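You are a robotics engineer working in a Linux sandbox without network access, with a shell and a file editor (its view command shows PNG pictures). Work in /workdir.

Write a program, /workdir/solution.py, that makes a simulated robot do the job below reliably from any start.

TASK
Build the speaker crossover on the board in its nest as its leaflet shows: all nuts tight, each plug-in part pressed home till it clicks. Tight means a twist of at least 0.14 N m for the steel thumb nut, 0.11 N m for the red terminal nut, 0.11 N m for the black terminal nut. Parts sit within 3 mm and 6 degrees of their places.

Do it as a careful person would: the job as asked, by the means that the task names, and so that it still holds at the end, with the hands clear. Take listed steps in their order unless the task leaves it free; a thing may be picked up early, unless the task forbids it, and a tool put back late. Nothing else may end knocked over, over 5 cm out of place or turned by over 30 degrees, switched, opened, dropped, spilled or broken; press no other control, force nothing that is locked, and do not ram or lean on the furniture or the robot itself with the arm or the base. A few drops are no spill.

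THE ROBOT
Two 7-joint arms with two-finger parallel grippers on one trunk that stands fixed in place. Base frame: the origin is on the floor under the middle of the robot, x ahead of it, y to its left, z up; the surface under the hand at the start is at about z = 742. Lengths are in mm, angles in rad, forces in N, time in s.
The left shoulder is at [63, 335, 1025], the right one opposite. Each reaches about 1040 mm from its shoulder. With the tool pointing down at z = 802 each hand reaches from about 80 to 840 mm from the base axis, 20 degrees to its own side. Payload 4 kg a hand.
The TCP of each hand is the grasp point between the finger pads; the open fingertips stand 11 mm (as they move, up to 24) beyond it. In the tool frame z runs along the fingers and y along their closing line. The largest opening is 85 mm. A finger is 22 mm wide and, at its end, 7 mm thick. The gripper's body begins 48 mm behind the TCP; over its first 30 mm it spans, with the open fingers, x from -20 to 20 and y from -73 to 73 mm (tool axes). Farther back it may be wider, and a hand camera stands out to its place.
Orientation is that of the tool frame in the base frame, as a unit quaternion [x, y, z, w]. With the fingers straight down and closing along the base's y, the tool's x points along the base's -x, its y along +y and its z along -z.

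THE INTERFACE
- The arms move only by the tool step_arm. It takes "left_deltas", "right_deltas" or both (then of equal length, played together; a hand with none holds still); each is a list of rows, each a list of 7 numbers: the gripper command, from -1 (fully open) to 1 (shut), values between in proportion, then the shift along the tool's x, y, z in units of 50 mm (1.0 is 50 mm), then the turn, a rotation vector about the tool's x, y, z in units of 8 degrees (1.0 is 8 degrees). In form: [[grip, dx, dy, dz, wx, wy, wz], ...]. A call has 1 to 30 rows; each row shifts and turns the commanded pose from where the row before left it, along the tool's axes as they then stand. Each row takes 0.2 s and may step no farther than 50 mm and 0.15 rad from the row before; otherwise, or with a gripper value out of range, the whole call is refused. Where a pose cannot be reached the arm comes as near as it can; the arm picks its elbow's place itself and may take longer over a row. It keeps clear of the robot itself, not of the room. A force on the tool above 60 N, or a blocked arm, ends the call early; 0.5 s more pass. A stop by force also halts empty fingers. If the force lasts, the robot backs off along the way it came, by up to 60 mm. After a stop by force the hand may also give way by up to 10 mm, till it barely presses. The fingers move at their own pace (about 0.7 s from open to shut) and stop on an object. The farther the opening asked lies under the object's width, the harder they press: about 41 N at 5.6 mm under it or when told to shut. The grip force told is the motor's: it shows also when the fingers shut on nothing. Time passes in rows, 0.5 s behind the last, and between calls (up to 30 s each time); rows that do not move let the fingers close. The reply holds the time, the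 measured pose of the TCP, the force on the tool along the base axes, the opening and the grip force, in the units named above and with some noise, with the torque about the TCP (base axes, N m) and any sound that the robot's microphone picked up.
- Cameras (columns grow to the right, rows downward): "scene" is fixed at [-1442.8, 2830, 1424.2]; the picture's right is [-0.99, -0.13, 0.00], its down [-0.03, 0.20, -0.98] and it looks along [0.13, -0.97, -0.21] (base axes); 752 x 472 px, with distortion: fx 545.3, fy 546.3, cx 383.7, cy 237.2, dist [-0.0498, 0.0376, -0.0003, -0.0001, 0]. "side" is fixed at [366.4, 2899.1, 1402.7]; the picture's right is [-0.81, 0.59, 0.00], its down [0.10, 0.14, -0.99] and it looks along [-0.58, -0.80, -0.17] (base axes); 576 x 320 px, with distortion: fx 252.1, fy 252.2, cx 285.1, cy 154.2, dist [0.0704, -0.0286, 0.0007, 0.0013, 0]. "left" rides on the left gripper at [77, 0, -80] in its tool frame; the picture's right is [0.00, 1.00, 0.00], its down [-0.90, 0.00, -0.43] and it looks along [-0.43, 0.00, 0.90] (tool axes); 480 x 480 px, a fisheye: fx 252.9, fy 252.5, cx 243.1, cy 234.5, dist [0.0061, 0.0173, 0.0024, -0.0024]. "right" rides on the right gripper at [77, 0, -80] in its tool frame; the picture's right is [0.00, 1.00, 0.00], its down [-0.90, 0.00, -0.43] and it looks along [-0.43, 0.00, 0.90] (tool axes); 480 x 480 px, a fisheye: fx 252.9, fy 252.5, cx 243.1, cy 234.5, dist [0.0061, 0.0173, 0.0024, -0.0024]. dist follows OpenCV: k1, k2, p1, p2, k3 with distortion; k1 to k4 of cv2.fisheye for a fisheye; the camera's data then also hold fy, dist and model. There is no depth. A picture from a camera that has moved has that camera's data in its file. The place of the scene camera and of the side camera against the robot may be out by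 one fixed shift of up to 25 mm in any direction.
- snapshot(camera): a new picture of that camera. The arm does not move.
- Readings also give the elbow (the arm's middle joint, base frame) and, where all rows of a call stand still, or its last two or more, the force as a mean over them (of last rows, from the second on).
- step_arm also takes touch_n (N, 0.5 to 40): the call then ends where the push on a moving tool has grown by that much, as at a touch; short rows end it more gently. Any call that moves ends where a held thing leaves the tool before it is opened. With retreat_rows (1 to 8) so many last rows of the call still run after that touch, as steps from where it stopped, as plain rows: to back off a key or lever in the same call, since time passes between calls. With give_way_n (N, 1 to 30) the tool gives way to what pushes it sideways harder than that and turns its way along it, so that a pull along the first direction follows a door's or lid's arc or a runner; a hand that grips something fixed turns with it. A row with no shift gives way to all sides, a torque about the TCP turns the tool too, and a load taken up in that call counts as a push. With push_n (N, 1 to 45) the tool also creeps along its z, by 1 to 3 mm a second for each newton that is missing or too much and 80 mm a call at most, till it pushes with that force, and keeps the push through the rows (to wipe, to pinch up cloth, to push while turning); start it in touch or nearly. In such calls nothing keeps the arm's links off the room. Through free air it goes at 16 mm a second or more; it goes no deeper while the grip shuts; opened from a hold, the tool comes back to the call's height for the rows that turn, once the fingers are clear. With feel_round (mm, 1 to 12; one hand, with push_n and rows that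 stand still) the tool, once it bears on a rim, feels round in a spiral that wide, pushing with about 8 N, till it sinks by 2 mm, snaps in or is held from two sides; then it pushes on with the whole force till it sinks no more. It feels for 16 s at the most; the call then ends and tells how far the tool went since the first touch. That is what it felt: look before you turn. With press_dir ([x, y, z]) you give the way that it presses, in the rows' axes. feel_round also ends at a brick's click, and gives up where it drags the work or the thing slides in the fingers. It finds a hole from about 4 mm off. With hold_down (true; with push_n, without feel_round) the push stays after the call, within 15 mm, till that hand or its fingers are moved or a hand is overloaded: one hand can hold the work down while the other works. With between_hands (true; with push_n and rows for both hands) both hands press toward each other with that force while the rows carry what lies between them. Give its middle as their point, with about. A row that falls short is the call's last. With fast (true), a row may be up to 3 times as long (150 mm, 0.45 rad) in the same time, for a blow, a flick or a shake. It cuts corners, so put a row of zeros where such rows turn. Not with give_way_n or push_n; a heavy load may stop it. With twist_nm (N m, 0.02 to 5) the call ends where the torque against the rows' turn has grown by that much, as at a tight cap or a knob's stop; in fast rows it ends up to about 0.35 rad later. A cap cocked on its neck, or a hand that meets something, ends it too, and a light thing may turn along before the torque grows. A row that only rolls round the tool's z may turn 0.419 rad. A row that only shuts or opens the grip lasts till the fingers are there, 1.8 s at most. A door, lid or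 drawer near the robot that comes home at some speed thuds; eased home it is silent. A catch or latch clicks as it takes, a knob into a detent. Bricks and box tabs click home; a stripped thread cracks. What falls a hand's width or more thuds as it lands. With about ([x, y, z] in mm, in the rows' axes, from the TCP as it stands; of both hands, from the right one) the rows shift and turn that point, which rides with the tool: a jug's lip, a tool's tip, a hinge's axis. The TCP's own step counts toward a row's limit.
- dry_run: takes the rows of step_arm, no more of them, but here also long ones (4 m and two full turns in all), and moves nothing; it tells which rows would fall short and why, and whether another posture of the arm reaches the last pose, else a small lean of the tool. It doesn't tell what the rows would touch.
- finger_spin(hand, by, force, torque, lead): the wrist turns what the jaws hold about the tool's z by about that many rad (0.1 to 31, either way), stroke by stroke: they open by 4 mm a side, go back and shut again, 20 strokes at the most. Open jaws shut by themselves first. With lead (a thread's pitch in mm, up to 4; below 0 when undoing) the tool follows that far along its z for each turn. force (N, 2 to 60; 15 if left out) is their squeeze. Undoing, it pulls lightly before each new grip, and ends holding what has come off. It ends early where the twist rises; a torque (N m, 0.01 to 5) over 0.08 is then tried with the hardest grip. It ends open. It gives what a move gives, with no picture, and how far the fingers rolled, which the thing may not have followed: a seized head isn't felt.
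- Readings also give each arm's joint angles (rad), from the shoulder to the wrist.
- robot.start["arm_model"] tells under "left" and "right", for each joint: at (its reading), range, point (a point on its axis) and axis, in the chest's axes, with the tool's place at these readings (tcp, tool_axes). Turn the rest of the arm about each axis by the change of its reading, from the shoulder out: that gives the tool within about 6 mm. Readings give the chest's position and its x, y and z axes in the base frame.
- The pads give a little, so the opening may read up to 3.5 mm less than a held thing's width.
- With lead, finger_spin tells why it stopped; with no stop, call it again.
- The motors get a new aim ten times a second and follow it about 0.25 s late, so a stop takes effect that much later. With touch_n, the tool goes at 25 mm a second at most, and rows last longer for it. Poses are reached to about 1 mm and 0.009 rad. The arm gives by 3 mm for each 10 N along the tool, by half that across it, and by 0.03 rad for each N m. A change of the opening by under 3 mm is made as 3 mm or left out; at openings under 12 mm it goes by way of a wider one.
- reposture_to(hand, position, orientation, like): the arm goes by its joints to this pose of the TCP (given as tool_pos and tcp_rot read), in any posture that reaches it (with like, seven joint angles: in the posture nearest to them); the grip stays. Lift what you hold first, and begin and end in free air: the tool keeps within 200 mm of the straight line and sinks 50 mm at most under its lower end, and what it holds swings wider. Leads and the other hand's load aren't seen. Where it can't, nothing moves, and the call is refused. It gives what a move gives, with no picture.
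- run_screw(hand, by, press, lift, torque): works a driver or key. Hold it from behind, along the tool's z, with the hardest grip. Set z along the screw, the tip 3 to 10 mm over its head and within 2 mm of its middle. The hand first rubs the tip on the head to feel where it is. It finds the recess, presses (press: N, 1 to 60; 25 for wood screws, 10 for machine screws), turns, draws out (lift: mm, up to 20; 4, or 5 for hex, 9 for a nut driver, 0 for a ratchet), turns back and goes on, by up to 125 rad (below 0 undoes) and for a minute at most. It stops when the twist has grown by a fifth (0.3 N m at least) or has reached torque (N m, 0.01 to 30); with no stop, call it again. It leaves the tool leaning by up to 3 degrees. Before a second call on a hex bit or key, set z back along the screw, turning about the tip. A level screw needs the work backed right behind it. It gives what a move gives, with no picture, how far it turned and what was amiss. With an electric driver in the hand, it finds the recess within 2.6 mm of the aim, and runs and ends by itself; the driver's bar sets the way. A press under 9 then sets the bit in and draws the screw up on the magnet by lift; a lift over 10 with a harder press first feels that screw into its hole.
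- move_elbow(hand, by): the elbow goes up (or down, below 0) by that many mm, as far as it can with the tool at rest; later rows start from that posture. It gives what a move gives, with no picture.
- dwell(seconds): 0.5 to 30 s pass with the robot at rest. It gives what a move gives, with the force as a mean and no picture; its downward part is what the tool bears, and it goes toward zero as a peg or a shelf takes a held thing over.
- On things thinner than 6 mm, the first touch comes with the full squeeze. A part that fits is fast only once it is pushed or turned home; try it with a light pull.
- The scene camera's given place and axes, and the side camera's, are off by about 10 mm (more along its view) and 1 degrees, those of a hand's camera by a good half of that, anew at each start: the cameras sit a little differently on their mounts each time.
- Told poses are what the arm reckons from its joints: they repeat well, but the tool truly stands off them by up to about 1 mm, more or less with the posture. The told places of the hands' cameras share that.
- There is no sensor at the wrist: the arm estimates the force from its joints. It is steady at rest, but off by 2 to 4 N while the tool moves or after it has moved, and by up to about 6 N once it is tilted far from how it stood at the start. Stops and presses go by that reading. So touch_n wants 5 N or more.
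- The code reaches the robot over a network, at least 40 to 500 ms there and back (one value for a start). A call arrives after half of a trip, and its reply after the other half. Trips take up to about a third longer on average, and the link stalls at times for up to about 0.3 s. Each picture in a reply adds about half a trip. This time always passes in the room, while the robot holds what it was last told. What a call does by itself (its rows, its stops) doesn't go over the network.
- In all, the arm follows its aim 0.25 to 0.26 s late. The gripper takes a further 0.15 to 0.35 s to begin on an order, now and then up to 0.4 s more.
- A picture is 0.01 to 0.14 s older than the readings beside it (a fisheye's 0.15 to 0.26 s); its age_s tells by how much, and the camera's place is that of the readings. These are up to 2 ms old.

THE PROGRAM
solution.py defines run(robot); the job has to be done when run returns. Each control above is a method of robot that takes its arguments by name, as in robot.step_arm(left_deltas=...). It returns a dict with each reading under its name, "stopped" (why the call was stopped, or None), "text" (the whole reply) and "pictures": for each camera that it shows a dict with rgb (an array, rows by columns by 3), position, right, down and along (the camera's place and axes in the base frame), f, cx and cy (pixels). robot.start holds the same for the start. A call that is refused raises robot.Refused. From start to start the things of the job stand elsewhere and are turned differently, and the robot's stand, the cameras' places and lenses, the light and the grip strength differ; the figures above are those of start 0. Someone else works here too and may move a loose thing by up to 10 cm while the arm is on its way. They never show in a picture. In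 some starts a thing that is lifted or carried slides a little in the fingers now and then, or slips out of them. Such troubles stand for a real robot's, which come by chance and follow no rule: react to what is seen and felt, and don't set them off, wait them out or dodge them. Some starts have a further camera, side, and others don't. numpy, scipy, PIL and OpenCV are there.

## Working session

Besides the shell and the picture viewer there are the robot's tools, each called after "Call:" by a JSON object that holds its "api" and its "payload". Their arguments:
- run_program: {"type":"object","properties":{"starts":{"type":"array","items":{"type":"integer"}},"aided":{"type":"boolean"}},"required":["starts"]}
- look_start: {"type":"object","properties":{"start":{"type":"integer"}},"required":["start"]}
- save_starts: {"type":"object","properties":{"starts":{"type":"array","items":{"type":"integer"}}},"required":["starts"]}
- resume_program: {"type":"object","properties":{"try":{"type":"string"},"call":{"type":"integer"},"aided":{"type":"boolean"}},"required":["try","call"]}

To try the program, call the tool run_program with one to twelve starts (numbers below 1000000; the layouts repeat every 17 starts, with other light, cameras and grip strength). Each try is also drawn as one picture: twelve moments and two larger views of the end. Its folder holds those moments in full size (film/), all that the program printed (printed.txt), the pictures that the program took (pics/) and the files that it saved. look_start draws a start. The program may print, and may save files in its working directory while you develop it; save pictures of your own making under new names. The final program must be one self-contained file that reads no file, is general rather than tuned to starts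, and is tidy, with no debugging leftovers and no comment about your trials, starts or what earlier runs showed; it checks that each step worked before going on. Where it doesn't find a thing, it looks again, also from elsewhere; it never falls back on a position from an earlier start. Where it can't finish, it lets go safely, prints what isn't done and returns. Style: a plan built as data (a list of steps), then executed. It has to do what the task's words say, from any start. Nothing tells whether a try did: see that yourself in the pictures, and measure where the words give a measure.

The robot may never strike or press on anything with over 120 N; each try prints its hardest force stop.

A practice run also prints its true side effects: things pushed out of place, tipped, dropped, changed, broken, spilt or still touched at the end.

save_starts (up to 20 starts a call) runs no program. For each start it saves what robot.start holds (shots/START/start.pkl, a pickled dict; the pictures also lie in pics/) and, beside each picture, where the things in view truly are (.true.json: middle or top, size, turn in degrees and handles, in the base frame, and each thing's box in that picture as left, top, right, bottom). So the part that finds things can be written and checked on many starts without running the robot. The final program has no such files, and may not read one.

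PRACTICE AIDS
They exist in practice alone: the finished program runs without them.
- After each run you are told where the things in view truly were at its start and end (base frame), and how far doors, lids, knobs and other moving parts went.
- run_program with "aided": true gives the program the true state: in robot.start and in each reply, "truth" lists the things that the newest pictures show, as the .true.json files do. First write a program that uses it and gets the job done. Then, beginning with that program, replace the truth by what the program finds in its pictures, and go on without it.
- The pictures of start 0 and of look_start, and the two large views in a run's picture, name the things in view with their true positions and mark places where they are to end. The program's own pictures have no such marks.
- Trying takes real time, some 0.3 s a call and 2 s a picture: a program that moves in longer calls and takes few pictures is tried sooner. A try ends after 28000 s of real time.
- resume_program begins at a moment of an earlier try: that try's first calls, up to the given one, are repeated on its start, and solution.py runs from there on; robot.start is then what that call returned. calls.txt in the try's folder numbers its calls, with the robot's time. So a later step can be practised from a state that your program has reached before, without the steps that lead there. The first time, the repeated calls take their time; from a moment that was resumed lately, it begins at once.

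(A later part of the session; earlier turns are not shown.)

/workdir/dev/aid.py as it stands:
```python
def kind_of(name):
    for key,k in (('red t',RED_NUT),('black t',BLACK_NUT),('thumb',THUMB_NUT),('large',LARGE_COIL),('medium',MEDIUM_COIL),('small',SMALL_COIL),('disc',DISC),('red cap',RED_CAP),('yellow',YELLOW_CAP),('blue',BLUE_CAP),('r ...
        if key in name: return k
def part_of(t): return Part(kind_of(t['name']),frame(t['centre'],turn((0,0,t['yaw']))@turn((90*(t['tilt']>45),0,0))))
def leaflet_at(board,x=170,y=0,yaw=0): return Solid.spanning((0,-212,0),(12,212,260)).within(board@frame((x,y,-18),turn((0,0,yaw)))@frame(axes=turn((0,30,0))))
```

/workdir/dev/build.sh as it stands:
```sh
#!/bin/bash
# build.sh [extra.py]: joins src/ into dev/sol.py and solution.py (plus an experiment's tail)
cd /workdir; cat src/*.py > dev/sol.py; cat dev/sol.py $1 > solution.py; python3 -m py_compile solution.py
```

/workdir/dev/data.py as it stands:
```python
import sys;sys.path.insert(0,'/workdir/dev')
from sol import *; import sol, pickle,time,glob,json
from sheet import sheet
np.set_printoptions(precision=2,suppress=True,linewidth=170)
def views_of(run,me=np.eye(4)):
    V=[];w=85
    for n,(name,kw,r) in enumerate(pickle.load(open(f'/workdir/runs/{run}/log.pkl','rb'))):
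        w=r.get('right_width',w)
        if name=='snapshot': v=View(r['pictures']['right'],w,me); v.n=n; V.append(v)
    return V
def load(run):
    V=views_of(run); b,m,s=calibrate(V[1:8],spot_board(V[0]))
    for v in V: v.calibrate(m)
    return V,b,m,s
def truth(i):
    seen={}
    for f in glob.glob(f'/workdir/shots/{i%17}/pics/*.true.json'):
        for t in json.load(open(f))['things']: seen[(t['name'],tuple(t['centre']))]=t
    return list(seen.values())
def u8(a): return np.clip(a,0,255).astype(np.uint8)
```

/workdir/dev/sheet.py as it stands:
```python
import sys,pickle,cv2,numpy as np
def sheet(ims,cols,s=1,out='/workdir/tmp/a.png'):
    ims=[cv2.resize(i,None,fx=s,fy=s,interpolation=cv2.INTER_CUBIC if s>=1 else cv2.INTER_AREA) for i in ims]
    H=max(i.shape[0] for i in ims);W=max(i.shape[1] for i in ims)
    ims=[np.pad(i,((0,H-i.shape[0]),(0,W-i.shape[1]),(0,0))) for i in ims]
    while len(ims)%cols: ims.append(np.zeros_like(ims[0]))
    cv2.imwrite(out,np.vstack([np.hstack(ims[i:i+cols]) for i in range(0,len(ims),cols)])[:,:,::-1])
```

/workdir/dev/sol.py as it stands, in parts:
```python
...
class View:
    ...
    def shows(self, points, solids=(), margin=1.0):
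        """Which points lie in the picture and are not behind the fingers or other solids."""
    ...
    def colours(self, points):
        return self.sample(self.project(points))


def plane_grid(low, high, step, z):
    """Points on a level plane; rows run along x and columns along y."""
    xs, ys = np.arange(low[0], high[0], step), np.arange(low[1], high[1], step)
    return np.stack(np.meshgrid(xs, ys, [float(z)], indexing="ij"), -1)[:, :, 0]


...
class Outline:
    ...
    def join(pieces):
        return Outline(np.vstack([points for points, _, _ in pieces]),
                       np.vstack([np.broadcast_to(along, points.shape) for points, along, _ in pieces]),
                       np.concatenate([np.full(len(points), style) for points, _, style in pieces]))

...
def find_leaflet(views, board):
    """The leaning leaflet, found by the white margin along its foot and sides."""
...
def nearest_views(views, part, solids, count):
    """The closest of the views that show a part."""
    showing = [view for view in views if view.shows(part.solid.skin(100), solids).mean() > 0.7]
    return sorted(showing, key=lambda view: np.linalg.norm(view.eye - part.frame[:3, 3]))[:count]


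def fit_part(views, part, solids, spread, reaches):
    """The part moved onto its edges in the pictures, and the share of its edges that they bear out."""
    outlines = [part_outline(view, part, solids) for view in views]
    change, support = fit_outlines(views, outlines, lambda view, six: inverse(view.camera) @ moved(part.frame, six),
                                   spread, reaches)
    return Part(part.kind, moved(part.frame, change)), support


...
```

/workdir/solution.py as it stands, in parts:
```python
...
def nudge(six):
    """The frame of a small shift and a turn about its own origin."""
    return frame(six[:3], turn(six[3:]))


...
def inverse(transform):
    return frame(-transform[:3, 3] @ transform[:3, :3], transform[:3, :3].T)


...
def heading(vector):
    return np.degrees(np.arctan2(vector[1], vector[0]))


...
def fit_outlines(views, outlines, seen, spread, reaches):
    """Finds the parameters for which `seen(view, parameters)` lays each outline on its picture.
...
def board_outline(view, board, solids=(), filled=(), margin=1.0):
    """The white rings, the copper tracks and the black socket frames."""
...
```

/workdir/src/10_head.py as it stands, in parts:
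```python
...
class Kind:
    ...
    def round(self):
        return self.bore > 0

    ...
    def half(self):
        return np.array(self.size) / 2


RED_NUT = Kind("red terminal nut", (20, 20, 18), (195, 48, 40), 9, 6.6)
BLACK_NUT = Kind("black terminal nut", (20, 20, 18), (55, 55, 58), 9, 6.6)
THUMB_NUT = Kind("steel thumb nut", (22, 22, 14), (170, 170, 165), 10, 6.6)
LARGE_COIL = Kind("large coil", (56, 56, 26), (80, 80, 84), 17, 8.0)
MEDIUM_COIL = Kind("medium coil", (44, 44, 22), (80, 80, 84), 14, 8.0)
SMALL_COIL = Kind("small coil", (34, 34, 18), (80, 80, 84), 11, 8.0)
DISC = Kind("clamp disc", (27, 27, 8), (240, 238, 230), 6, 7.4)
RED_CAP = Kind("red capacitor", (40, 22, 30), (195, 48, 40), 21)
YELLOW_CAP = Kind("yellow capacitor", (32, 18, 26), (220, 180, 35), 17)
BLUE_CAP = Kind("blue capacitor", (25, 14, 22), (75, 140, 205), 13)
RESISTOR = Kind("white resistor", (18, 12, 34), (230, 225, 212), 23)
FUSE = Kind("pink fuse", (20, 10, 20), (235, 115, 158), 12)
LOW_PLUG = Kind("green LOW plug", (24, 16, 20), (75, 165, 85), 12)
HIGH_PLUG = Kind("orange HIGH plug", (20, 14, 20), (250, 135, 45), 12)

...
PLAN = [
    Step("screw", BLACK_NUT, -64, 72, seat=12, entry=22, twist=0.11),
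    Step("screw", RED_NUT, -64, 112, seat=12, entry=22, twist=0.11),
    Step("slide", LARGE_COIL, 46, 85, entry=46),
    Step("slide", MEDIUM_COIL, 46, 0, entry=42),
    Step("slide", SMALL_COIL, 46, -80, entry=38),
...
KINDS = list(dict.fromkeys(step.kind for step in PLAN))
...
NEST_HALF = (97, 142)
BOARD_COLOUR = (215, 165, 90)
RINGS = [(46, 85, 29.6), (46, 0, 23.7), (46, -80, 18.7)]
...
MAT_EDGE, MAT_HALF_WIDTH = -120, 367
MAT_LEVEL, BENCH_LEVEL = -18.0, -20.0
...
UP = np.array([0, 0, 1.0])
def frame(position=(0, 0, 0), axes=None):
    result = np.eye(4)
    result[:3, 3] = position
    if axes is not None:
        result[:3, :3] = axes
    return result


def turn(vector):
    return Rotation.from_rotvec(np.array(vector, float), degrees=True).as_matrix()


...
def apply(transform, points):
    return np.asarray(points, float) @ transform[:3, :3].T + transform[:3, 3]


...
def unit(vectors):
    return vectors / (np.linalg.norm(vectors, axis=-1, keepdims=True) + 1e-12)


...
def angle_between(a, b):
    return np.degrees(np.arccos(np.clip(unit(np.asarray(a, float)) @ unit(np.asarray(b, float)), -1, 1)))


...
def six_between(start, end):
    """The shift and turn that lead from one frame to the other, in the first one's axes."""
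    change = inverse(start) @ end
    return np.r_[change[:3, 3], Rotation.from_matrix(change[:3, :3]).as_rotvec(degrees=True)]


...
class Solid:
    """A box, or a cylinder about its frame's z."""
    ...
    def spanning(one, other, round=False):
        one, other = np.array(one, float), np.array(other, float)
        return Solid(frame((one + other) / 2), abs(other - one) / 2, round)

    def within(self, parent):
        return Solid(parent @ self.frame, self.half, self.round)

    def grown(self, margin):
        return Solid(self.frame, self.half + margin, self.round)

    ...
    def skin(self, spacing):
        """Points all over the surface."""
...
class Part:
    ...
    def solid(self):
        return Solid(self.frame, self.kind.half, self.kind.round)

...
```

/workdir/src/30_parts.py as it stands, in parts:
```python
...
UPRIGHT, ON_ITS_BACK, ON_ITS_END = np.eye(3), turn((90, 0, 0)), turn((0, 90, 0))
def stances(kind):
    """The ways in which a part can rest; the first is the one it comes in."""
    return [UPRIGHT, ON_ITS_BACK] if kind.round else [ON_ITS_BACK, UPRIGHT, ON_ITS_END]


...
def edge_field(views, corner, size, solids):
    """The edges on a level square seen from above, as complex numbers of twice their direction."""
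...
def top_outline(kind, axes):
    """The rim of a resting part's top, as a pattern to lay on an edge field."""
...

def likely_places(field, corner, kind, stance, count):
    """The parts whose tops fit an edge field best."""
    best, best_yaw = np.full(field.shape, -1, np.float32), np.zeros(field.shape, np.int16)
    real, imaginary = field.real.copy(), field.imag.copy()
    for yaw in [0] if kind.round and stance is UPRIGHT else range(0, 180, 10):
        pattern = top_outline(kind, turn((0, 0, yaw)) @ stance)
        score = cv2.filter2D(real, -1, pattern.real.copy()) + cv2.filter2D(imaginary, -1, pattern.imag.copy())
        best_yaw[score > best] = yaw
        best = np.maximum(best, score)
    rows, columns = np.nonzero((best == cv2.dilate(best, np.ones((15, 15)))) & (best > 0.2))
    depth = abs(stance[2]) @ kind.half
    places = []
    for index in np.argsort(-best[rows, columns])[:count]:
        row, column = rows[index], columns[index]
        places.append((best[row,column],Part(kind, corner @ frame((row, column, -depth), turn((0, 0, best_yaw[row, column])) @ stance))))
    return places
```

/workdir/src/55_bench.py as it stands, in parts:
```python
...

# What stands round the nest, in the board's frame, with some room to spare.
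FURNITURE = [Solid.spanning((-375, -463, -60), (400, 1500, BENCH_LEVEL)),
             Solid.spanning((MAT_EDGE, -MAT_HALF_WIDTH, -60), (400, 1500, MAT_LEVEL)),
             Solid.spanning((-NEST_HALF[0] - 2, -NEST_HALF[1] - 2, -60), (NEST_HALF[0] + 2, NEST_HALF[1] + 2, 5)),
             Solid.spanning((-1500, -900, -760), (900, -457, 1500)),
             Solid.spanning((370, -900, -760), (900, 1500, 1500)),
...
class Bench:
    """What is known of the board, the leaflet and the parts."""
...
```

```bash
cd /workdir && cat > tmp/t3.py <<'E'
import sys; sys.path.insert(0,'/workdir/dev')
from data import *
exec(open('/workdir/dev/aid.py').read())
D=pickle.load(open('tmp/D.pkl','rb'))
g=plane_grid((-360,-440),(160,340),20,-19).reshape(-1,3)
g=g[(abs(g[:,:2])>(110,155)).any(1)]
nom=np.where(((g[:,0]>-120)&(g[:,1]>-360))[:,None],(92,107,120),(160,125,84))
R={}; fits={}
for i in range(12):
  V,b,m=D[i]; L=find_leaflet(V[8:11],b)
  for v in V:
    p=apply(b,g); s=v.shows(p); v.gain=np.median((nom/(v.colours(p)+1))[s],0)
  T=[part_of(t) for t in truth(i) if kind_of(t['name'])]
  for p in T:
    vs=nearest_views(V[8:],p,[L],4)
    q,sup=fit_part(vs,p,[L],(3,3,1.5,2,2,0 if p.kind.round else 5),(4,2,2))
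    d=six_between(frame(p.frame[:3,3]),frame(q.frame[:3,3]))[:3]
    fits.setdefault(p.kind.name,[]).append([*d,sup])
    top=apply(frame(q.frame[:3,3]+UP*(abs(p.frame[2,:3])@p.kind.half)),plane_grid((-7,-7),(7.1,7.1),2,0).reshape(-1,3))
    R.setdefault(p.kind.name,[]).append([np.median(v.colours(top),0)*v.gain for v in vs])
for k,r in R.items():
    dark=np.array([min(c,key=lambda a:a.sum()) for c in r]); al=np.vstack(r)
    print(f'{k:20}',len(r),'dark',np.percentile(dark,[0,50,100],axis=0).round().astype(int).tolist(),'all',np.percentile(al,[50,90],axis=0).round().astype(int).tolist())
    f=np.array(fits[k]); print('      ',f.mean(0),f.std(0),abs(f).max(0)[:3],f[:,3].min())
E
python3 tmp/t3.py 2>&1 | tail -40
```

```text
large coil           12 dark [[51, 47, 42], [66, 60, 55], [85, 80, 76]] all [[86, 80, 71], [99, 92, 82]]
       [ 0.24  0.04 -0.65  0.71] [1.14 0.88 1.75 0.14] [2.27 1.52 5.49] 0.3787878787878788
clamp disc           35 dark [[203, 201, 176], [239, 227, 206], [281, 277, 252]] all [[249, 244, 219], [290, 288, 258]]
       [-0.07  0.36 -0.87  0.71] [1.19 0.96 1.82 0.12] [2.18 2.19 5.92] 0.4219409282700422
medium coil          12 dark [[57, 52, 47], [71, 64, 58], [95, 87, 80]] all [[86, 80, 74], [103, 98, 89]]
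       [ 0.02  0.1  -0.93  0.72] [1.53 0.93 1.77 0.11] [3.48 2.12 5.13] 0.5404040404040404
small coil           12 dark [[55, 51, 46], [66, 61, 56], [81, 75, 69]] all [[82, 76, 70], [102, 94, 87]]
       [-0.14  0.   -1.08  0.72] [1.46 1.09 1.05 0.11] [3.98 2.08 3.15] 0.5
red terminal nut     12 dark [[124, 41, 28], [167, 63, 49], [196, 73, 56]] all [[181, 71, 54], [219, 107, 90]]
       [ 0.65 -0.42  0.14  0.65] [1.6  1.41 2.37 0.12] [5.2  3.66 5.42] 0.45614035087719296
black terminal nut   12 dark [[38, 38, 35], [54, 51, 43], [61, 58, 54]] all [[65, 61, 53], [107, 98, 85]]
       [ 0.34 -0.51  0.34  0.64] [1.2  1.05 2.33 0.1 ] [2.55 2.53 6.57] 0.4
steel thumb nut      36 dark [[123, 116, 97], [183, 171, 153], [240, 233, 218]] all [[222, 212, 193], [263, 256, 249]]
       [ 0.19 -0.   -1.42  0.7 ] [0.95 1.14 1.66 0.11] [2.1  2.71 6.37] 0.46255506607929514
red capacitor        12 dark [[165, 70, 52], [200, 81, 63], [227, 97, 78]] all [[209, 88, 69], [241, 126, 105]]
       [ 0.18 -0.26  0.07  0.77] [0.47 1.43 1.96 0.14] [1.11 3.08 5.52] 0.5
yellow capacitor     12 dark [[149, 119, 34], [201, 161, 41], [233, 191, 46]] all [[214, 171, 45], [248, 222, 122]]
       [ 0.39 -0.54  0.58  0.76] [0.92 1.31 1.63 0.1 ] [2.63 2.62 4.38] 0.5601851851851852
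blue capacitor       24 dark [[63, 100, 130], [82, 131, 172], [91, 150, 196]] all [[88, 143, 187], [125, 174, 212]]
       [ 0.69 -0.14  0.7   0.77] [0.63 1.31 1.93 0.1 ] [2.28 3.07 5.52] 0.6114649681528662
white resistor       13 dark [[166, 155, 131], [208, 194, 166], [246, 231, 199]] all [[222, 209, 182], [255, 241, 211]]
       [-0.    0.01  0.77  0.74] [0.82 1.5  1.58 0.1 ] [1.87 3.   4.13] 0.56
```

```bash
cd /workdir && grep -n "def look" -A5 runs/006_start0/solution.py; cat > tmp/t4.py <<'E'
import sys; sys.path.insert(0,'/workdir/dev')
from data import *
D=pickle.load(open('tmp/D.pkl','rb'))
for i in range(0,12,1):
  V,b,m=D[i]
  print(i,b[:3,3],round(heading(b[:,0]),2),six_between(np.eye(4),m))
  if i<3:
   for v in V:
    o=board_outline(v,b,margin=3)
    p,s=fit_outlines([v],[o],lambda v,p: inverse(v.camera@nudge(p))@b,[0,0,0,2,2,2],(4,2,2))
    print('    ',len(o.points),p[3:],round(s,2))
E
python3 tmp/t4.py
```

```text
462:    def look(self):
463-        return View(self.robot.snapshot(camera="right")["pictures"]["right"], self.opening, self.mount_error)
464-
465-    def move(self, waypoints, stride=45.0, **options):
466-        """Goes straight from waypoint to waypoint; False if the arm stopped or fell short."""
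467-        poses = [self.aim]
--
483:def look_pose(point,yaw,tilt,distance):
484-    return np.r_[np.asarray(point)-hand_axes(yaw,tilt)@(40,0,distance),yaw,tilt,0]
485-def run(robot):
486-    robot=Rec(robot); arm=Arm(robot)
487-    p=np.array(robot.start['left_tool_pos']); d=(np.array([350,300,1100])-p)*[-1,1,-1]/10/50
488-    robot.step_arm(left_deltas=[[-1,*map(float,d),0,0,0]]*10)
0 [ 569.92 -434.94  760.01] -0.15 [ 2.85 -0.23  5.17  0.29 -0.04 -0.11]
     528 [-0.01  0.07  0.06] 1.0
     528 [-0.01 -0.03 -0.02] 1.0
     523 [ 0.04 -0.01 -0.02] 0.95
     528 [ 0.02  0.03 -0.02] 0.92
     528 [-0.04 -0.06  0.01] 0.98
     528 [-0.03 -0.    0.03] 0.91
     522 [ 0.05  0.01 -0.01] 0.93
     519 [0.   0.06 0.  ] 0.98
     434 [0.09 0.04 0.05] 0.98
     351 [-0.04  0.1   0.  ] 0.94
     436 [-0.18  0.01  0.01] 0.98
     436 [-0.18 -0.02 -0.03] 0.96
     528 [-0.06 -0.03  0.02] 0.95
     262 [ 0.15 -0.05 -0.01] 0.98
     86 [ 0.28 -0.19  0.06] 0.98
     261 [ 0.01 -0.13 -0.05] 1.0
     170 [-0.21 -0.18  0.02] 0.94
1 [ 570.23 -434.56  759.95] -0.15 [ 1.19 -5.13  1.57 -0.4  -0.36  0.12]
     528 [0.03 0.06 0.05] 0.99
     528 [ 0.01  0.03 -0.02] 0.98
     525 [ 0.05 -0.09 -0.02] 0.94
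     528 [ 0.01  0.07 -0.03] 0.91
     528 [-0.02 -0.    0.01] 0.96
     528 [ 0.   -0.05 -0.  ] 0.87
     511 [ 0.   -0.01 -0.01] 0.94
     528 [-0.05  0.06 -0.  ] 0.96
     474 [0.23 0.1  0.08] 0.98
     428 [-0.03  0.21  0.01] 0.95
     458 [-0.24  0.16  0.03] 0.98
     461 [-0.24  0.06 -0.02] 0.98
     528 [-0.05  0.01  0.03] 0.95
     257 [ 0.31  0.04 -0.  ] 0.98
     86 [ 0.32 -0.1  -0.02] 0.98
     282 [-0.06 -0.09  0.04] 1.0
     197 [-0.19 -0.01 -0.07] 0.91
2 [ 571.96 -435.2   757.88] -0.23 [-0.03 -3.07  7.55 -0.25  0.22  0.19]
     528 [ 0.19 -0.18 -0.  ] 1.0
     528 [-0.08  0.06  0.07] 0.97
     525 [ 0.52 -0.    0.07] 0.8
     528 [ 0.24 -0.27 -0.59] 0.86
     528 [-0.04  0.04  0.02] 0.9
     528 [0.03 0.01 0.01] 0.9
     520 [-0.01 -0.02 -0.13] 0.9
     523 [ 0.09 -0.06  0.07] 0.96
     468 [ 0.42  0.27 -0.11] 0.98
     452 [ 0.08 -0.17 -0.18] 0.92
     453 [-0.08 -0.2  -0.08] 0.97
     431 [-0.04 -0.08 -0.03] 0.95
     528 [ 0.15 -0.11 -0.09] 0.96
     256 [0.37 0.3  0.08] 0.96
     72 [ 0.41 -0.11 -0.09] 1.0
     252 [ 0.07 -0.4  -0.23] 0.96
     148 [ 0.01 -0.26 -0.1 ] 0.95
3 [ 570.46 -435.19  760.08] -0.23 [-3.07  0.78  8.52 -0.83  0.54 -0.06]
4 [ 569.43 -434.15  760.45] 0.41 [-1.98 -1.    9.49 -0.56  0.33  0.03]
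5 [ 569.83 -483.81  759.81] 0.11 [ 3.43  4.85  8.43  0.39 -0.11 -0.04]
6 [ 569.66 -435.79  760.05] 0.53 [-6.72  2.15 -2.8  -0.62 -0.35 -0.72]
7 [ 620.34 -485.6   760.25] 0.22 [-7.14  1.51  0.97 -0.38  0.57  0.08]
8 [ 570.59 -435.51  759.52] -0.39 [ 4.32 -2.66  2.8  -0.32 -0.03  0.37]
9 [ 569.82 -434.23  760.16] 0.4 [-2.86  0.47 -3.49 -0.07  0.27  0.29]
10 [ 570.79 -435.31  759.35] 0.05 [ 4.69 -1.24  2.46  0.12  0.34  0.52]
11 [ 569.24 -434.32  761.47] 0.68 [ 7.19 -0.44  0.96 -0.33  0.32 -0.58]
```

```bash
cd /workdir && python3 - <<'E'
h=open('src/10_head.py').read()
for a,b in (('(20, 20, 18), (195, 48, 40), 9','(20, 20, 18), (170, 63, 49), 8'),('(55, 55, 58), 9','(54, 51, 44), 8'),('(170, 170, 165)','(183, 171, 153)'),('(80, 80, 84)','(70, 64, 58)'),('(240, 238, 230)','(239, 227, 206)'),('(195, 48, 40)','(200, 78, 61)'),('(220, 180, 35)','(201, 161, 41)'),('(75, 140, 205)','(82, 131, 172)'),('(230, 225, 212)','(208, 194, 166)'),('(235, 115, 158)','(215, 108, 128)'),('(75, 165, 85)','(78, 150, 75)'),('(250, 135, 45)','(225, 125, 45)')):
    assert a in h,a; h=h.replace(a,b)
h=h.replace("BOARD_COLOUR = (215, 165, 90)","BOARD_COLOUR, MAT_COLOUR, BENCH_COLOUR = (215, 165, 90), (92, 107, 120), (160, 125, 84)")
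open('src/10_head.py','w').write(h)
s=open('src/30_parts.py').read()
s=s.replace("places.append((best[row,column],Part(kind, corner @ frame((row, column, -depth), turn((0, 0, best_yaw[row, column])) @ stance))))","places.append((best[row,column],Part(kind, corner @ frame((row, column, -depth), turn((0, 0, best_yaw[row, column])) @ stance))))")
s+='''

def on_mat(points):
    """Which points of the board's frame are over the mat."""
    return (points[..., 0] > MAT_EDGE) & (points[..., 1] > -MAT_HALF_WIDTH)


@functools.lru_cache(32)
def white_balance(view, bench):
    """The gains that give the mat and the bench their usual colours in a picture."""
    points = plane_grid((-360, -440), (160, 340), 20, MAT_LEVEL).reshape(-1, 3)
    usual = np.where(on_mat(points)[:, None], MAT_COLOUR, BENCH_COLOUR)
    points = apply(bench.board, points)
    shows = view.shows(points, [NEST.within(bench.board).grown(10)])
    return np.median((usual / (view.colours(points) + 1))[shows], 0) if shows.any() else np.ones(3)


def colour_misfit(views, part, bench):
    """How far the part's top is from its kind's colour, allowing for shade and glare."""
    points = part.solid.grown(-2).skin(4)
    points = points[points[:, 2] > points[:, 2].max() - 2] + 2 * UP
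    seen = np.array([np.median(view.colours(points), 0) * white_balance(view, bench) for view in views])
    shade, glare = (values.reshape(-1, 1) for values in np.meshgrid(np.arange(0.5, 1.5, 0.05), np.arange(0, 200, 6)))
    gaps = np.sqrt(seen[seen.sum(1).argmin()]) - np.sqrt(np.minimum(shade * part.kind.colour + glare, 270))
    return np.sqrt(((gaps / 0.5) ** 2).sum(1, keepdims=True) + ((shade - 1) / 0.25) ** 2 + glare / 25).min()
'''
open('src/30_parts.py','w').write(s)
s=open('src/55_bench.py').read()
s=s.replace("""             Solid.spanning((-NEST_HALF[0] - 2, -NEST_HALF[1] - 2, -60), (NEST_HALF[0] + 2, NEST_HALF[1] + 2, 5)),
""","             NEST,\n").replace("# What stands round","NEST = Solid.spanning((-99, -144, -60), (99, 144, 5))\n# What stands round")
open('src/55_bench.py','w').write(s)
E
sed -i '/^NEST_HALF/d' src/10_head.py; dev/build.sh; cat > tmp/t2.py <<'E'
import sys; sys.path.insert(0,'/workdir/dev')
from data import *
exec(open('/workdir/dev/aid.py').read())
D=pickle.load(open('tmp/D.pkl','rb'))
ALL={}
for i in range(int(sys.argv[1]),int(sys.argv[2])):
  V,b,m=D[i]; t=time.time()
  L=find_leaflet(V[8:11],b); bench=Bench(b,L)
  T=[part_of(t) for t in truth(i) if kind_of(t['name'])]
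  F={}; C=[]
  for k in KINDS:
    st=stances(k)[0]; h=round(abs(st[2])@k.size); corner=b@frame((-375,-463,-19+h))
    if h not in F: F[h]=edge_field(V[8:],corner,(775,870),[L.grown(3),NEST.within(b)])
    for s,p in likely_places(F[h],corner,k,st,30):
        if NEST.within(b).gaps(p.frame[:3,3]*(1,1,0)+750*UP)<0: continue
        vs=nearest_views(V[8:],p,[L],4)
        if not vs: continue
        c=colour_misfit(vs,p,bench)
        if c>4: continue
        q,sup=fit_part(vs,p,[L],(2,2,1,2,2,0 if k.round else 5),(3,2))
        d=[(np.linalg.norm(p.frame[:2,3]-r.frame[:2,3]),r.kind) for r in T]; dd,kk=min(d,key=lambda a:a[0])
        C.append((k.name,s,sup,c,'*' if dd<6 and kk==k else 'o' if dd<15 else '?',q.frame))
  ALL[i]=C; print(i,len(C),time.time()-t)
pickle.dump(ALL,open(f'tmp/C{sys.argv[1]}.pkl','wb'))
E
export OMP_NUM_THREADS=1; python3 tmp/t2.py 0 6 & python3 tmp/t2.py 6 12; wait; cat > tmp/t3.py <<'E'
import pickle,numpy as np
A={**pickle.load(open('tmp/C0.pkl','rb')),**pickle.load(open('tmp/C6.pkl','rb'))}
names=list(dict.fromkeys(c[0] for C in A.values() for c in C))
M=lambda c: c[1]+c[2]-0.15*c[3]
for n in names:
    cnt=3 if 'disc' in n or 'thumb' in n else 2 if 'blue' in n or 'resis' in n else 1
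    top=[];nxt=[]
    for C in A.values():
        c=sorted([c for c in C if c[0]==n],key=lambda c:-M(c)); top+=c[:cnt]; nxt+=c[cnt:cnt+1]
    f=lambda c: f'{M(c):.2f}({c[1]:.2f},{c[2]:.2f},{c[3]:.1f}){c[4]}'
    print(f'{n:19}',len(top),''.join(c[4] for c in top),'| worst',*map(f,sorted(top,key=M)[:2]),'| next',*map(f,sorted(nxt,key=M)[-2:]), 'maxcol',round(max(c[3] for c in top),1))
E
python3 tmp/t3.py
```

```text
6 106 13.371568202972412
7 112 13.270187139511108
8 113 13.592323303222656
9 76 12.752166032791138
10 87 13.777553081512451
11 80 13.113409519195557
0 100 12.865668296813965
1 107 13.357709407806396
2 89 12.809657573699951
3 131 14.087949752807617
4 97 13.26219654083252
5 80 13.68960165977478
black terminal nut  12 ****o*o***** | worst 0.85(0.54,0.64,2.3)o 0.85(0.42,0.59,1.1)* | next 0.94(0.53,0.78,2.4)o 1.09(0.58,0.91,2.6)o maxcol 2.3
red terminal nut    12 ************ | worst 0.72(0.35,0.52,1.0)* 0.89(0.42,0.53,0.4)* | next 0.76(0.49,0.82,3.6)o 0.93(0.58,0.91,3.7)o maxcol 1.8
large coil          12 ************ | worst 0.65(0.34,0.38,0.5)* 0.84(0.42,0.52,0.6)* | next 0.41(0.21,0.24,0.3)o 0.44(0.25,0.34,1.0)o maxcol 1.0
medium coil         12 ************ | worst 0.85(0.47,0.52,0.9)* 0.87(0.48,0.53,0.9)* | next 0.42(0.21,0.29,0.5)o 0.42(0.25,0.28,0.7)o maxcol 0.9
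small coil          12 ************ | worst 0.82(0.39,0.50,0.4)* 0.87(0.44,0.51,0.5)* | next 0.43(0.27,0.33,1.1)o 0.46(0.21,0.44,1.3)? maxcol 0.8
clamp disc          36 ****************?******************? | worst 0.70(0.23,0.58,0.8)? 0.84(0.44,0.51,0.7)* | next 0.63(0.23,0.53,0.9)o 0.68(0.35,0.58,1.8)o maxcol 1.9
steel thumb nut     36 ************************************ | worst 0.71(0.53,0.46,1.9)* 0.72(0.53,0.47,1.8)* | next 0.68(0.23,0.53,0.5)? 0.70(0.23,0.60,0.9)? maxcol 1.9
blue capacitor      24 ************************ | worst 0.84(0.50,0.40,0.4)* 0.97(0.47,0.55,0.3)* | next 0.17(0.33,0.25,2.8)? 0.28(0.31,0.57,4.0)o maxcol 1.0
yellow capacitor    12 ************ | worst 0.98(0.49,0.57,0.5)* 1.08(0.46,0.66,0.3)* | next 0.38(0.38,0.60,4.0)? 0.45(0.32,0.56,2.9)o maxcol 1.1
red capacitor       12 ************ | worst 0.77(0.47,0.50,1.4)* 0.82(0.45,0.57,1.3)* | next 0.35(0.33,0.56,3.6)? 0.47(0.37,0.67,3.7)? maxcol 1.6
orange HIGH plug    12 ???????????? | worst 1.01(0.51,0.61,0.7)? 1.09(0.60,0.56,0.5)? | next 0.65(0.58,0.65,3.8)? 0.68(0.41,0.72,3.0)o maxcol 1.2
green LOW plug      12 ???????????? | worst 0.93(0.42,0.60,0.6)? 1.04(0.51,0.66,0.9)? | next 0.45(0.40,0.64,3.9)? 0.49(0.50,0.54,3.7)o maxcol 1.3
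pink fuse           12 ???????????? | worst 0.87(0.46,0.58,1.1)? 0.92(0.49,0.59,1.1)? | next 0.66(0.49,0.73,3.7)? 0.75(0.39,0.91,3.7)? maxcol 1.3
white resistor      24 ?**?*?*?*?**???**??*?*?* | worst 0.99(0.45,0.63,0.6)* 0.99(0.50,0.78,1.9)? | next 0.79(0.35,0.58,1.0)o 0.84(0.33,0.64,0.8)? maxcol 1.9
```

```bash
cd /workdir && cat > tmp/t3.py <<'E'
import sys; sys.path.insert(0,'/workdir/dev')
from data import *
A={**pickle.load(open('tmp/C0.pkl','rb')),**pickle.load(open('tmp/C6.pkl','rb'))}
D=pickle.load(open('tmp/D.pkl','rb'))
M=lambda c: c[1]+c[2]-0.15*c[3]
ims=[]
for k in KINDS[7:]:
  for i in range(12):
    V,b,m=D[i]
    c=max([c for c in A[i] if c[0]==k.name],key=M); p=Part(k,c[5])
    v=nearest_views(V[1:],p,[],4)[0]
    q,s=fit_part([v],p,[],(3,3,0,0,0,5),(3,2))
    g=plane_grid((-22,-22),(22,22),0.3,0); g=np.stack([-g[...,1],0*g[...,0]+k.half[1],-g[...,0]],-1)
    im=u8(v.colours(apply(q.frame,g))).copy()
    cv2.rectangle(im,tuple(((22-k.half[[0,2]])/0.3).round().astype(int)),tuple(((22+k.half[[0,2]])/0.3).round().astype(int)),(0,255,255),1)
    ims.append(im)
sheet(ims,12)
E
python3 tmp/t3.py
```

```text
(no output)
```

View /workdir/tmp/a.png

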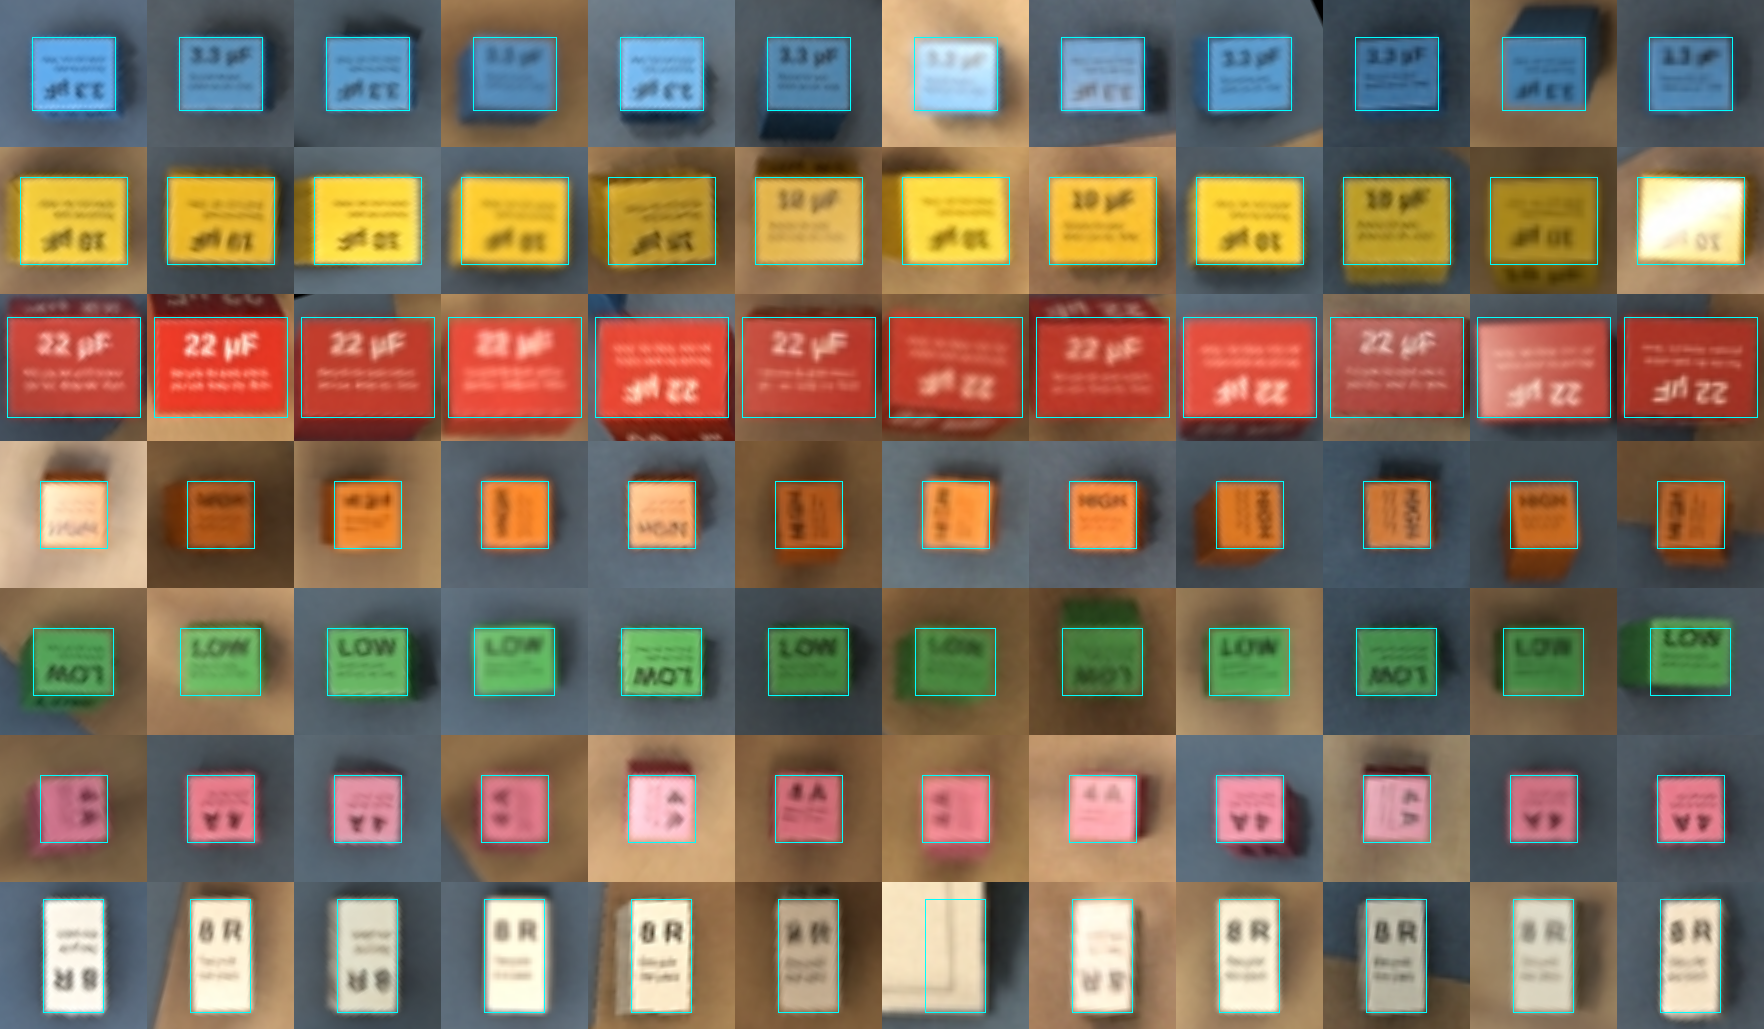

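```bash
cd /workdir && python3 - <<'E'
s=open('src/30_parts.py').read()
a=s.index('def likely_places'); b=s.index('def on_mat')
s=s[:a]+'''def likely_places(field, corner, kind, stance):
    """The parts whose tops fit an edge field best, each with how well."""
    best, best_yaw = np.full(field.shape, -1, np.float32), np.zeros(field.shape, np.int16)
    real, imaginary = field.real.copy(), field.imag.copy()
    for yaw in [0] if kind.round and stance is UPRIGHT else range(0, 180, 10):
        pattern = top_outline(kind, turn((0, 0, yaw)) @ stance)
        score = cv2.filter2D(real, -1, pattern.real.copy()) + cv2.filter2D(imaginary, -1, pattern.imag.copy())
        best_yaw[score > best] = yaw
        best = np.maximum(best, score)
    peaks = np.argwhere((best == cv2.dilate(best, np.ones((15, 15)))) & (best > 0.2))
    depth = abs(stance[2]) @ kind.half
    for row, column in sorted(peaks, key=lambda peak: -best[tuple(peak)])[:30]:
        axes = turn((0, 0, best_yaw[row, column])) @ stance
        yield Part(kind, corner @ frame((row, column, -depth), axes)), best[row, column]


'''+s[b:]
s+='''

def print_misfit(view, part, solids):
    """How badly the ink on a part's faces agrees with its labels: one on the top, one high on each broad side."""
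    u, v = np.meshgrid(*[np.linspace(-0.8, 0.8, 17)] * 2)
    side_label = (abs(u) < 0.65) * (np.exp(-((v - 0.47) / 0.18) ** 2) + 0.3 * (abs(v + 0.2) < 0.25))
    top_label = (abs(u) < 0.7) * np.exp(-(v / 0.35) ** 2)
    x, y, z = np.eye(3)
    faces = [(y, x, z, side_label), (-y, x, z, side_label), (z, x, y, top_label)]
    trend = np.stack([1 + 0 * u, u, v], -1).reshape(-1, 3)
    misfit = 0.0
    for normal, across, upward, label in faces:
        points = apply(part.frame, (normal + u[..., None] * across + v[..., None] * upward) * part.kind.half)
        sight = view.eye - points[8, 8]
        facing = unit(sight) @ part.frame[:3, :3] @ normal
        if facing > 0.3 and view.shows(points, solids).all():
            ink = np.log(view.colours(points).sum(-1) + 20).ravel() * (1 if part.kind is RED_CAP else -1)
            label = label.ravel() - trend @ np.linalg.lstsq(trend, label.ravel(), rcond=None)[0]
            contrast = np.clip(ink @ label / (label @ label), -0.3, 0.3)
            misfit += (0.04 - contrast) * facing * (150 / np.linalg.norm(sight)) ** 2
    return misfit


def read_print(views, part, solids):
    """The part with its top end where its print shows it to be."""
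    length, _, height = part.kind.size
    angles = [0] if part.kind.round else range(0, 360, 90 if abs(length - height) < 5 else 180)
    choices = [Part(part.kind, part.frame @ nudge((0, 0, 0, 0, angle, 0))) for angle in angles]
    return min(choices, key=lambda choice: sum(print_misfit(view, choice, solids) for view in views))


def find_parts(views, wanted, bench, low, high, any_stance):
    """Finds parts of the wanted kinds between two corners given in the board's frame."""
    screens = [bench.leaflet.grown(8), NEST.within(bench.board)]
    taken = screens + [part.solid for part in bench.loose]
    candidates = []
    resting = [(abs(stance[2]) @ kind.size, kind, stance) for kind in dict.fromkeys(wanted)
               for stance in stances(kind)[:None if any_stance else 1]]
    for height, group in itertools.groupby(sorted(resting, key=lambda one: one[0]), lambda one: round(one[0])):
        corner = bench.board @ frame((*low, (MAT_LEVEL + BENCH_LEVEL) / 2 + height))
        field = edge_field(views, corner, np.subtract(high, low), screens)
        for _, kind, stance in group:
            for part, score in likely_places(field, corner, kind, stance):
                near = nearest_views(views, part, screens, 4)
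                if not near or min(solid.gaps(part.frame[:3, 3]) for solid in taken) < 2:
                    continue
                if (misfit := colour_misfit(near, part, bench)) < 3.5:
                    part, support = fit_part(near, part, screens, (2, 2, 1, 2, 2, 5), (3, 2))
                    candidates.append((score + support - 0.06 * misfit ** 2, part, near))
                    part.stats = (score, support, misfit)  #dev
    missing, found = list(wanted), []
    for merit, part, near in sorted(candidates, key=lambda candidate: -candidate[0]):
        if merit > 0.75 and part.kind in missing and all(other.solid.gaps(part.frame[:3, 3]) > 2 for other in found):
            missing.remove(part.kind)
            found.append(read_print(near, part, screens))
            found[-1].stats = (merit, *part.stats)  #dev
    find_parts.candidates = [(merit, part) for merit, part, _ in candidates]  #dev
    return found
'''
open('src/30_parts.py','w').write(s)
E
dev/build.sh; cat > tmp/t2.py <<'E'
import sys; sys.path.insert(0,'/workdir/dev')
from data import *
exec(open('/workdir/dev/aid.py').read())
D=pickle.load(open('tmp/D.pkl','rb'))
for i in range(int(sys.argv[1]),int(sys.argv[2])):
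  V,b,m=D[i]; t=time.time()
  L=find_leaflet(V[8:11],b); bench=Bench(b,L)
  T=[part_of(t) for t in truth(i) if kind_of(t['name'])]
  P=find_parts(V[8:],[s.kind for s in PLAN],bench,(-375,-463),(400,400),False)
  bad=[]
  for r in T:
    p=min(P,key=lambda p:np.linalg.norm(p.frame[:3,3]-r.frame[:3,3])); d=np.linalg.norm(p.frame[:2,3]-r.frame[:2,3]); a=angle_between(p.frame[:3,2],r.frame[:3,2])
    if p.kind!=r.kind or d>4 or a>12: bad.append((r.kind.name,p.kind.name,round(d),round(a)))
  print(i,len(P),round(time.time()-t),np.array(P[-1].stats),bad)
E
export OMP_NUM_THREADS=1; python3 tmp/t2.py 0 6 & python3 tmp/t2.py 6 12; wait
```

```text
6 20 12 [0.85 0.44 0.51 1.26] [('clamp disc', 'clamp disc', 56, 7), ('blue capacitor', 'blue capacitor', 2, 174)]
7 20 12 [1.14 0.6  0.56 0.48] []
8 20 12 [1.01 0.43 0.58 0.21] []
9 20 12 [1.01 0.49 0.59 1.13] [('blue capacitor', 'blue capacitor', 1, 15)]
10 20 12 [1.21 0.48 0.75 0.66] []
11 18 12 [0.78 0.53 0.46 1.86] [('large coil', 'steel thumb nut', 82, 6), ('clamp disc', 'steel thumb nut', 111, 2), ('blue capacitor', 'blue capacitor', 2, 177)]
0 20 12 [1.14 0.42 0.73 0.35] []
1 20 12 [1.16 0.48 0.72 0.81] []
2 20 12 [0.9  0.39 0.72 1.87] []
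3 20 13 [0.97 0.45 0.62 1.33] [('steel thumb nut', 'steel thumb nut', 3, 12)]
4 20 12 [0.92 0.36 0.61 0.88] []
5 20 12 [1.23 0.47 0.78 0.49] []
```

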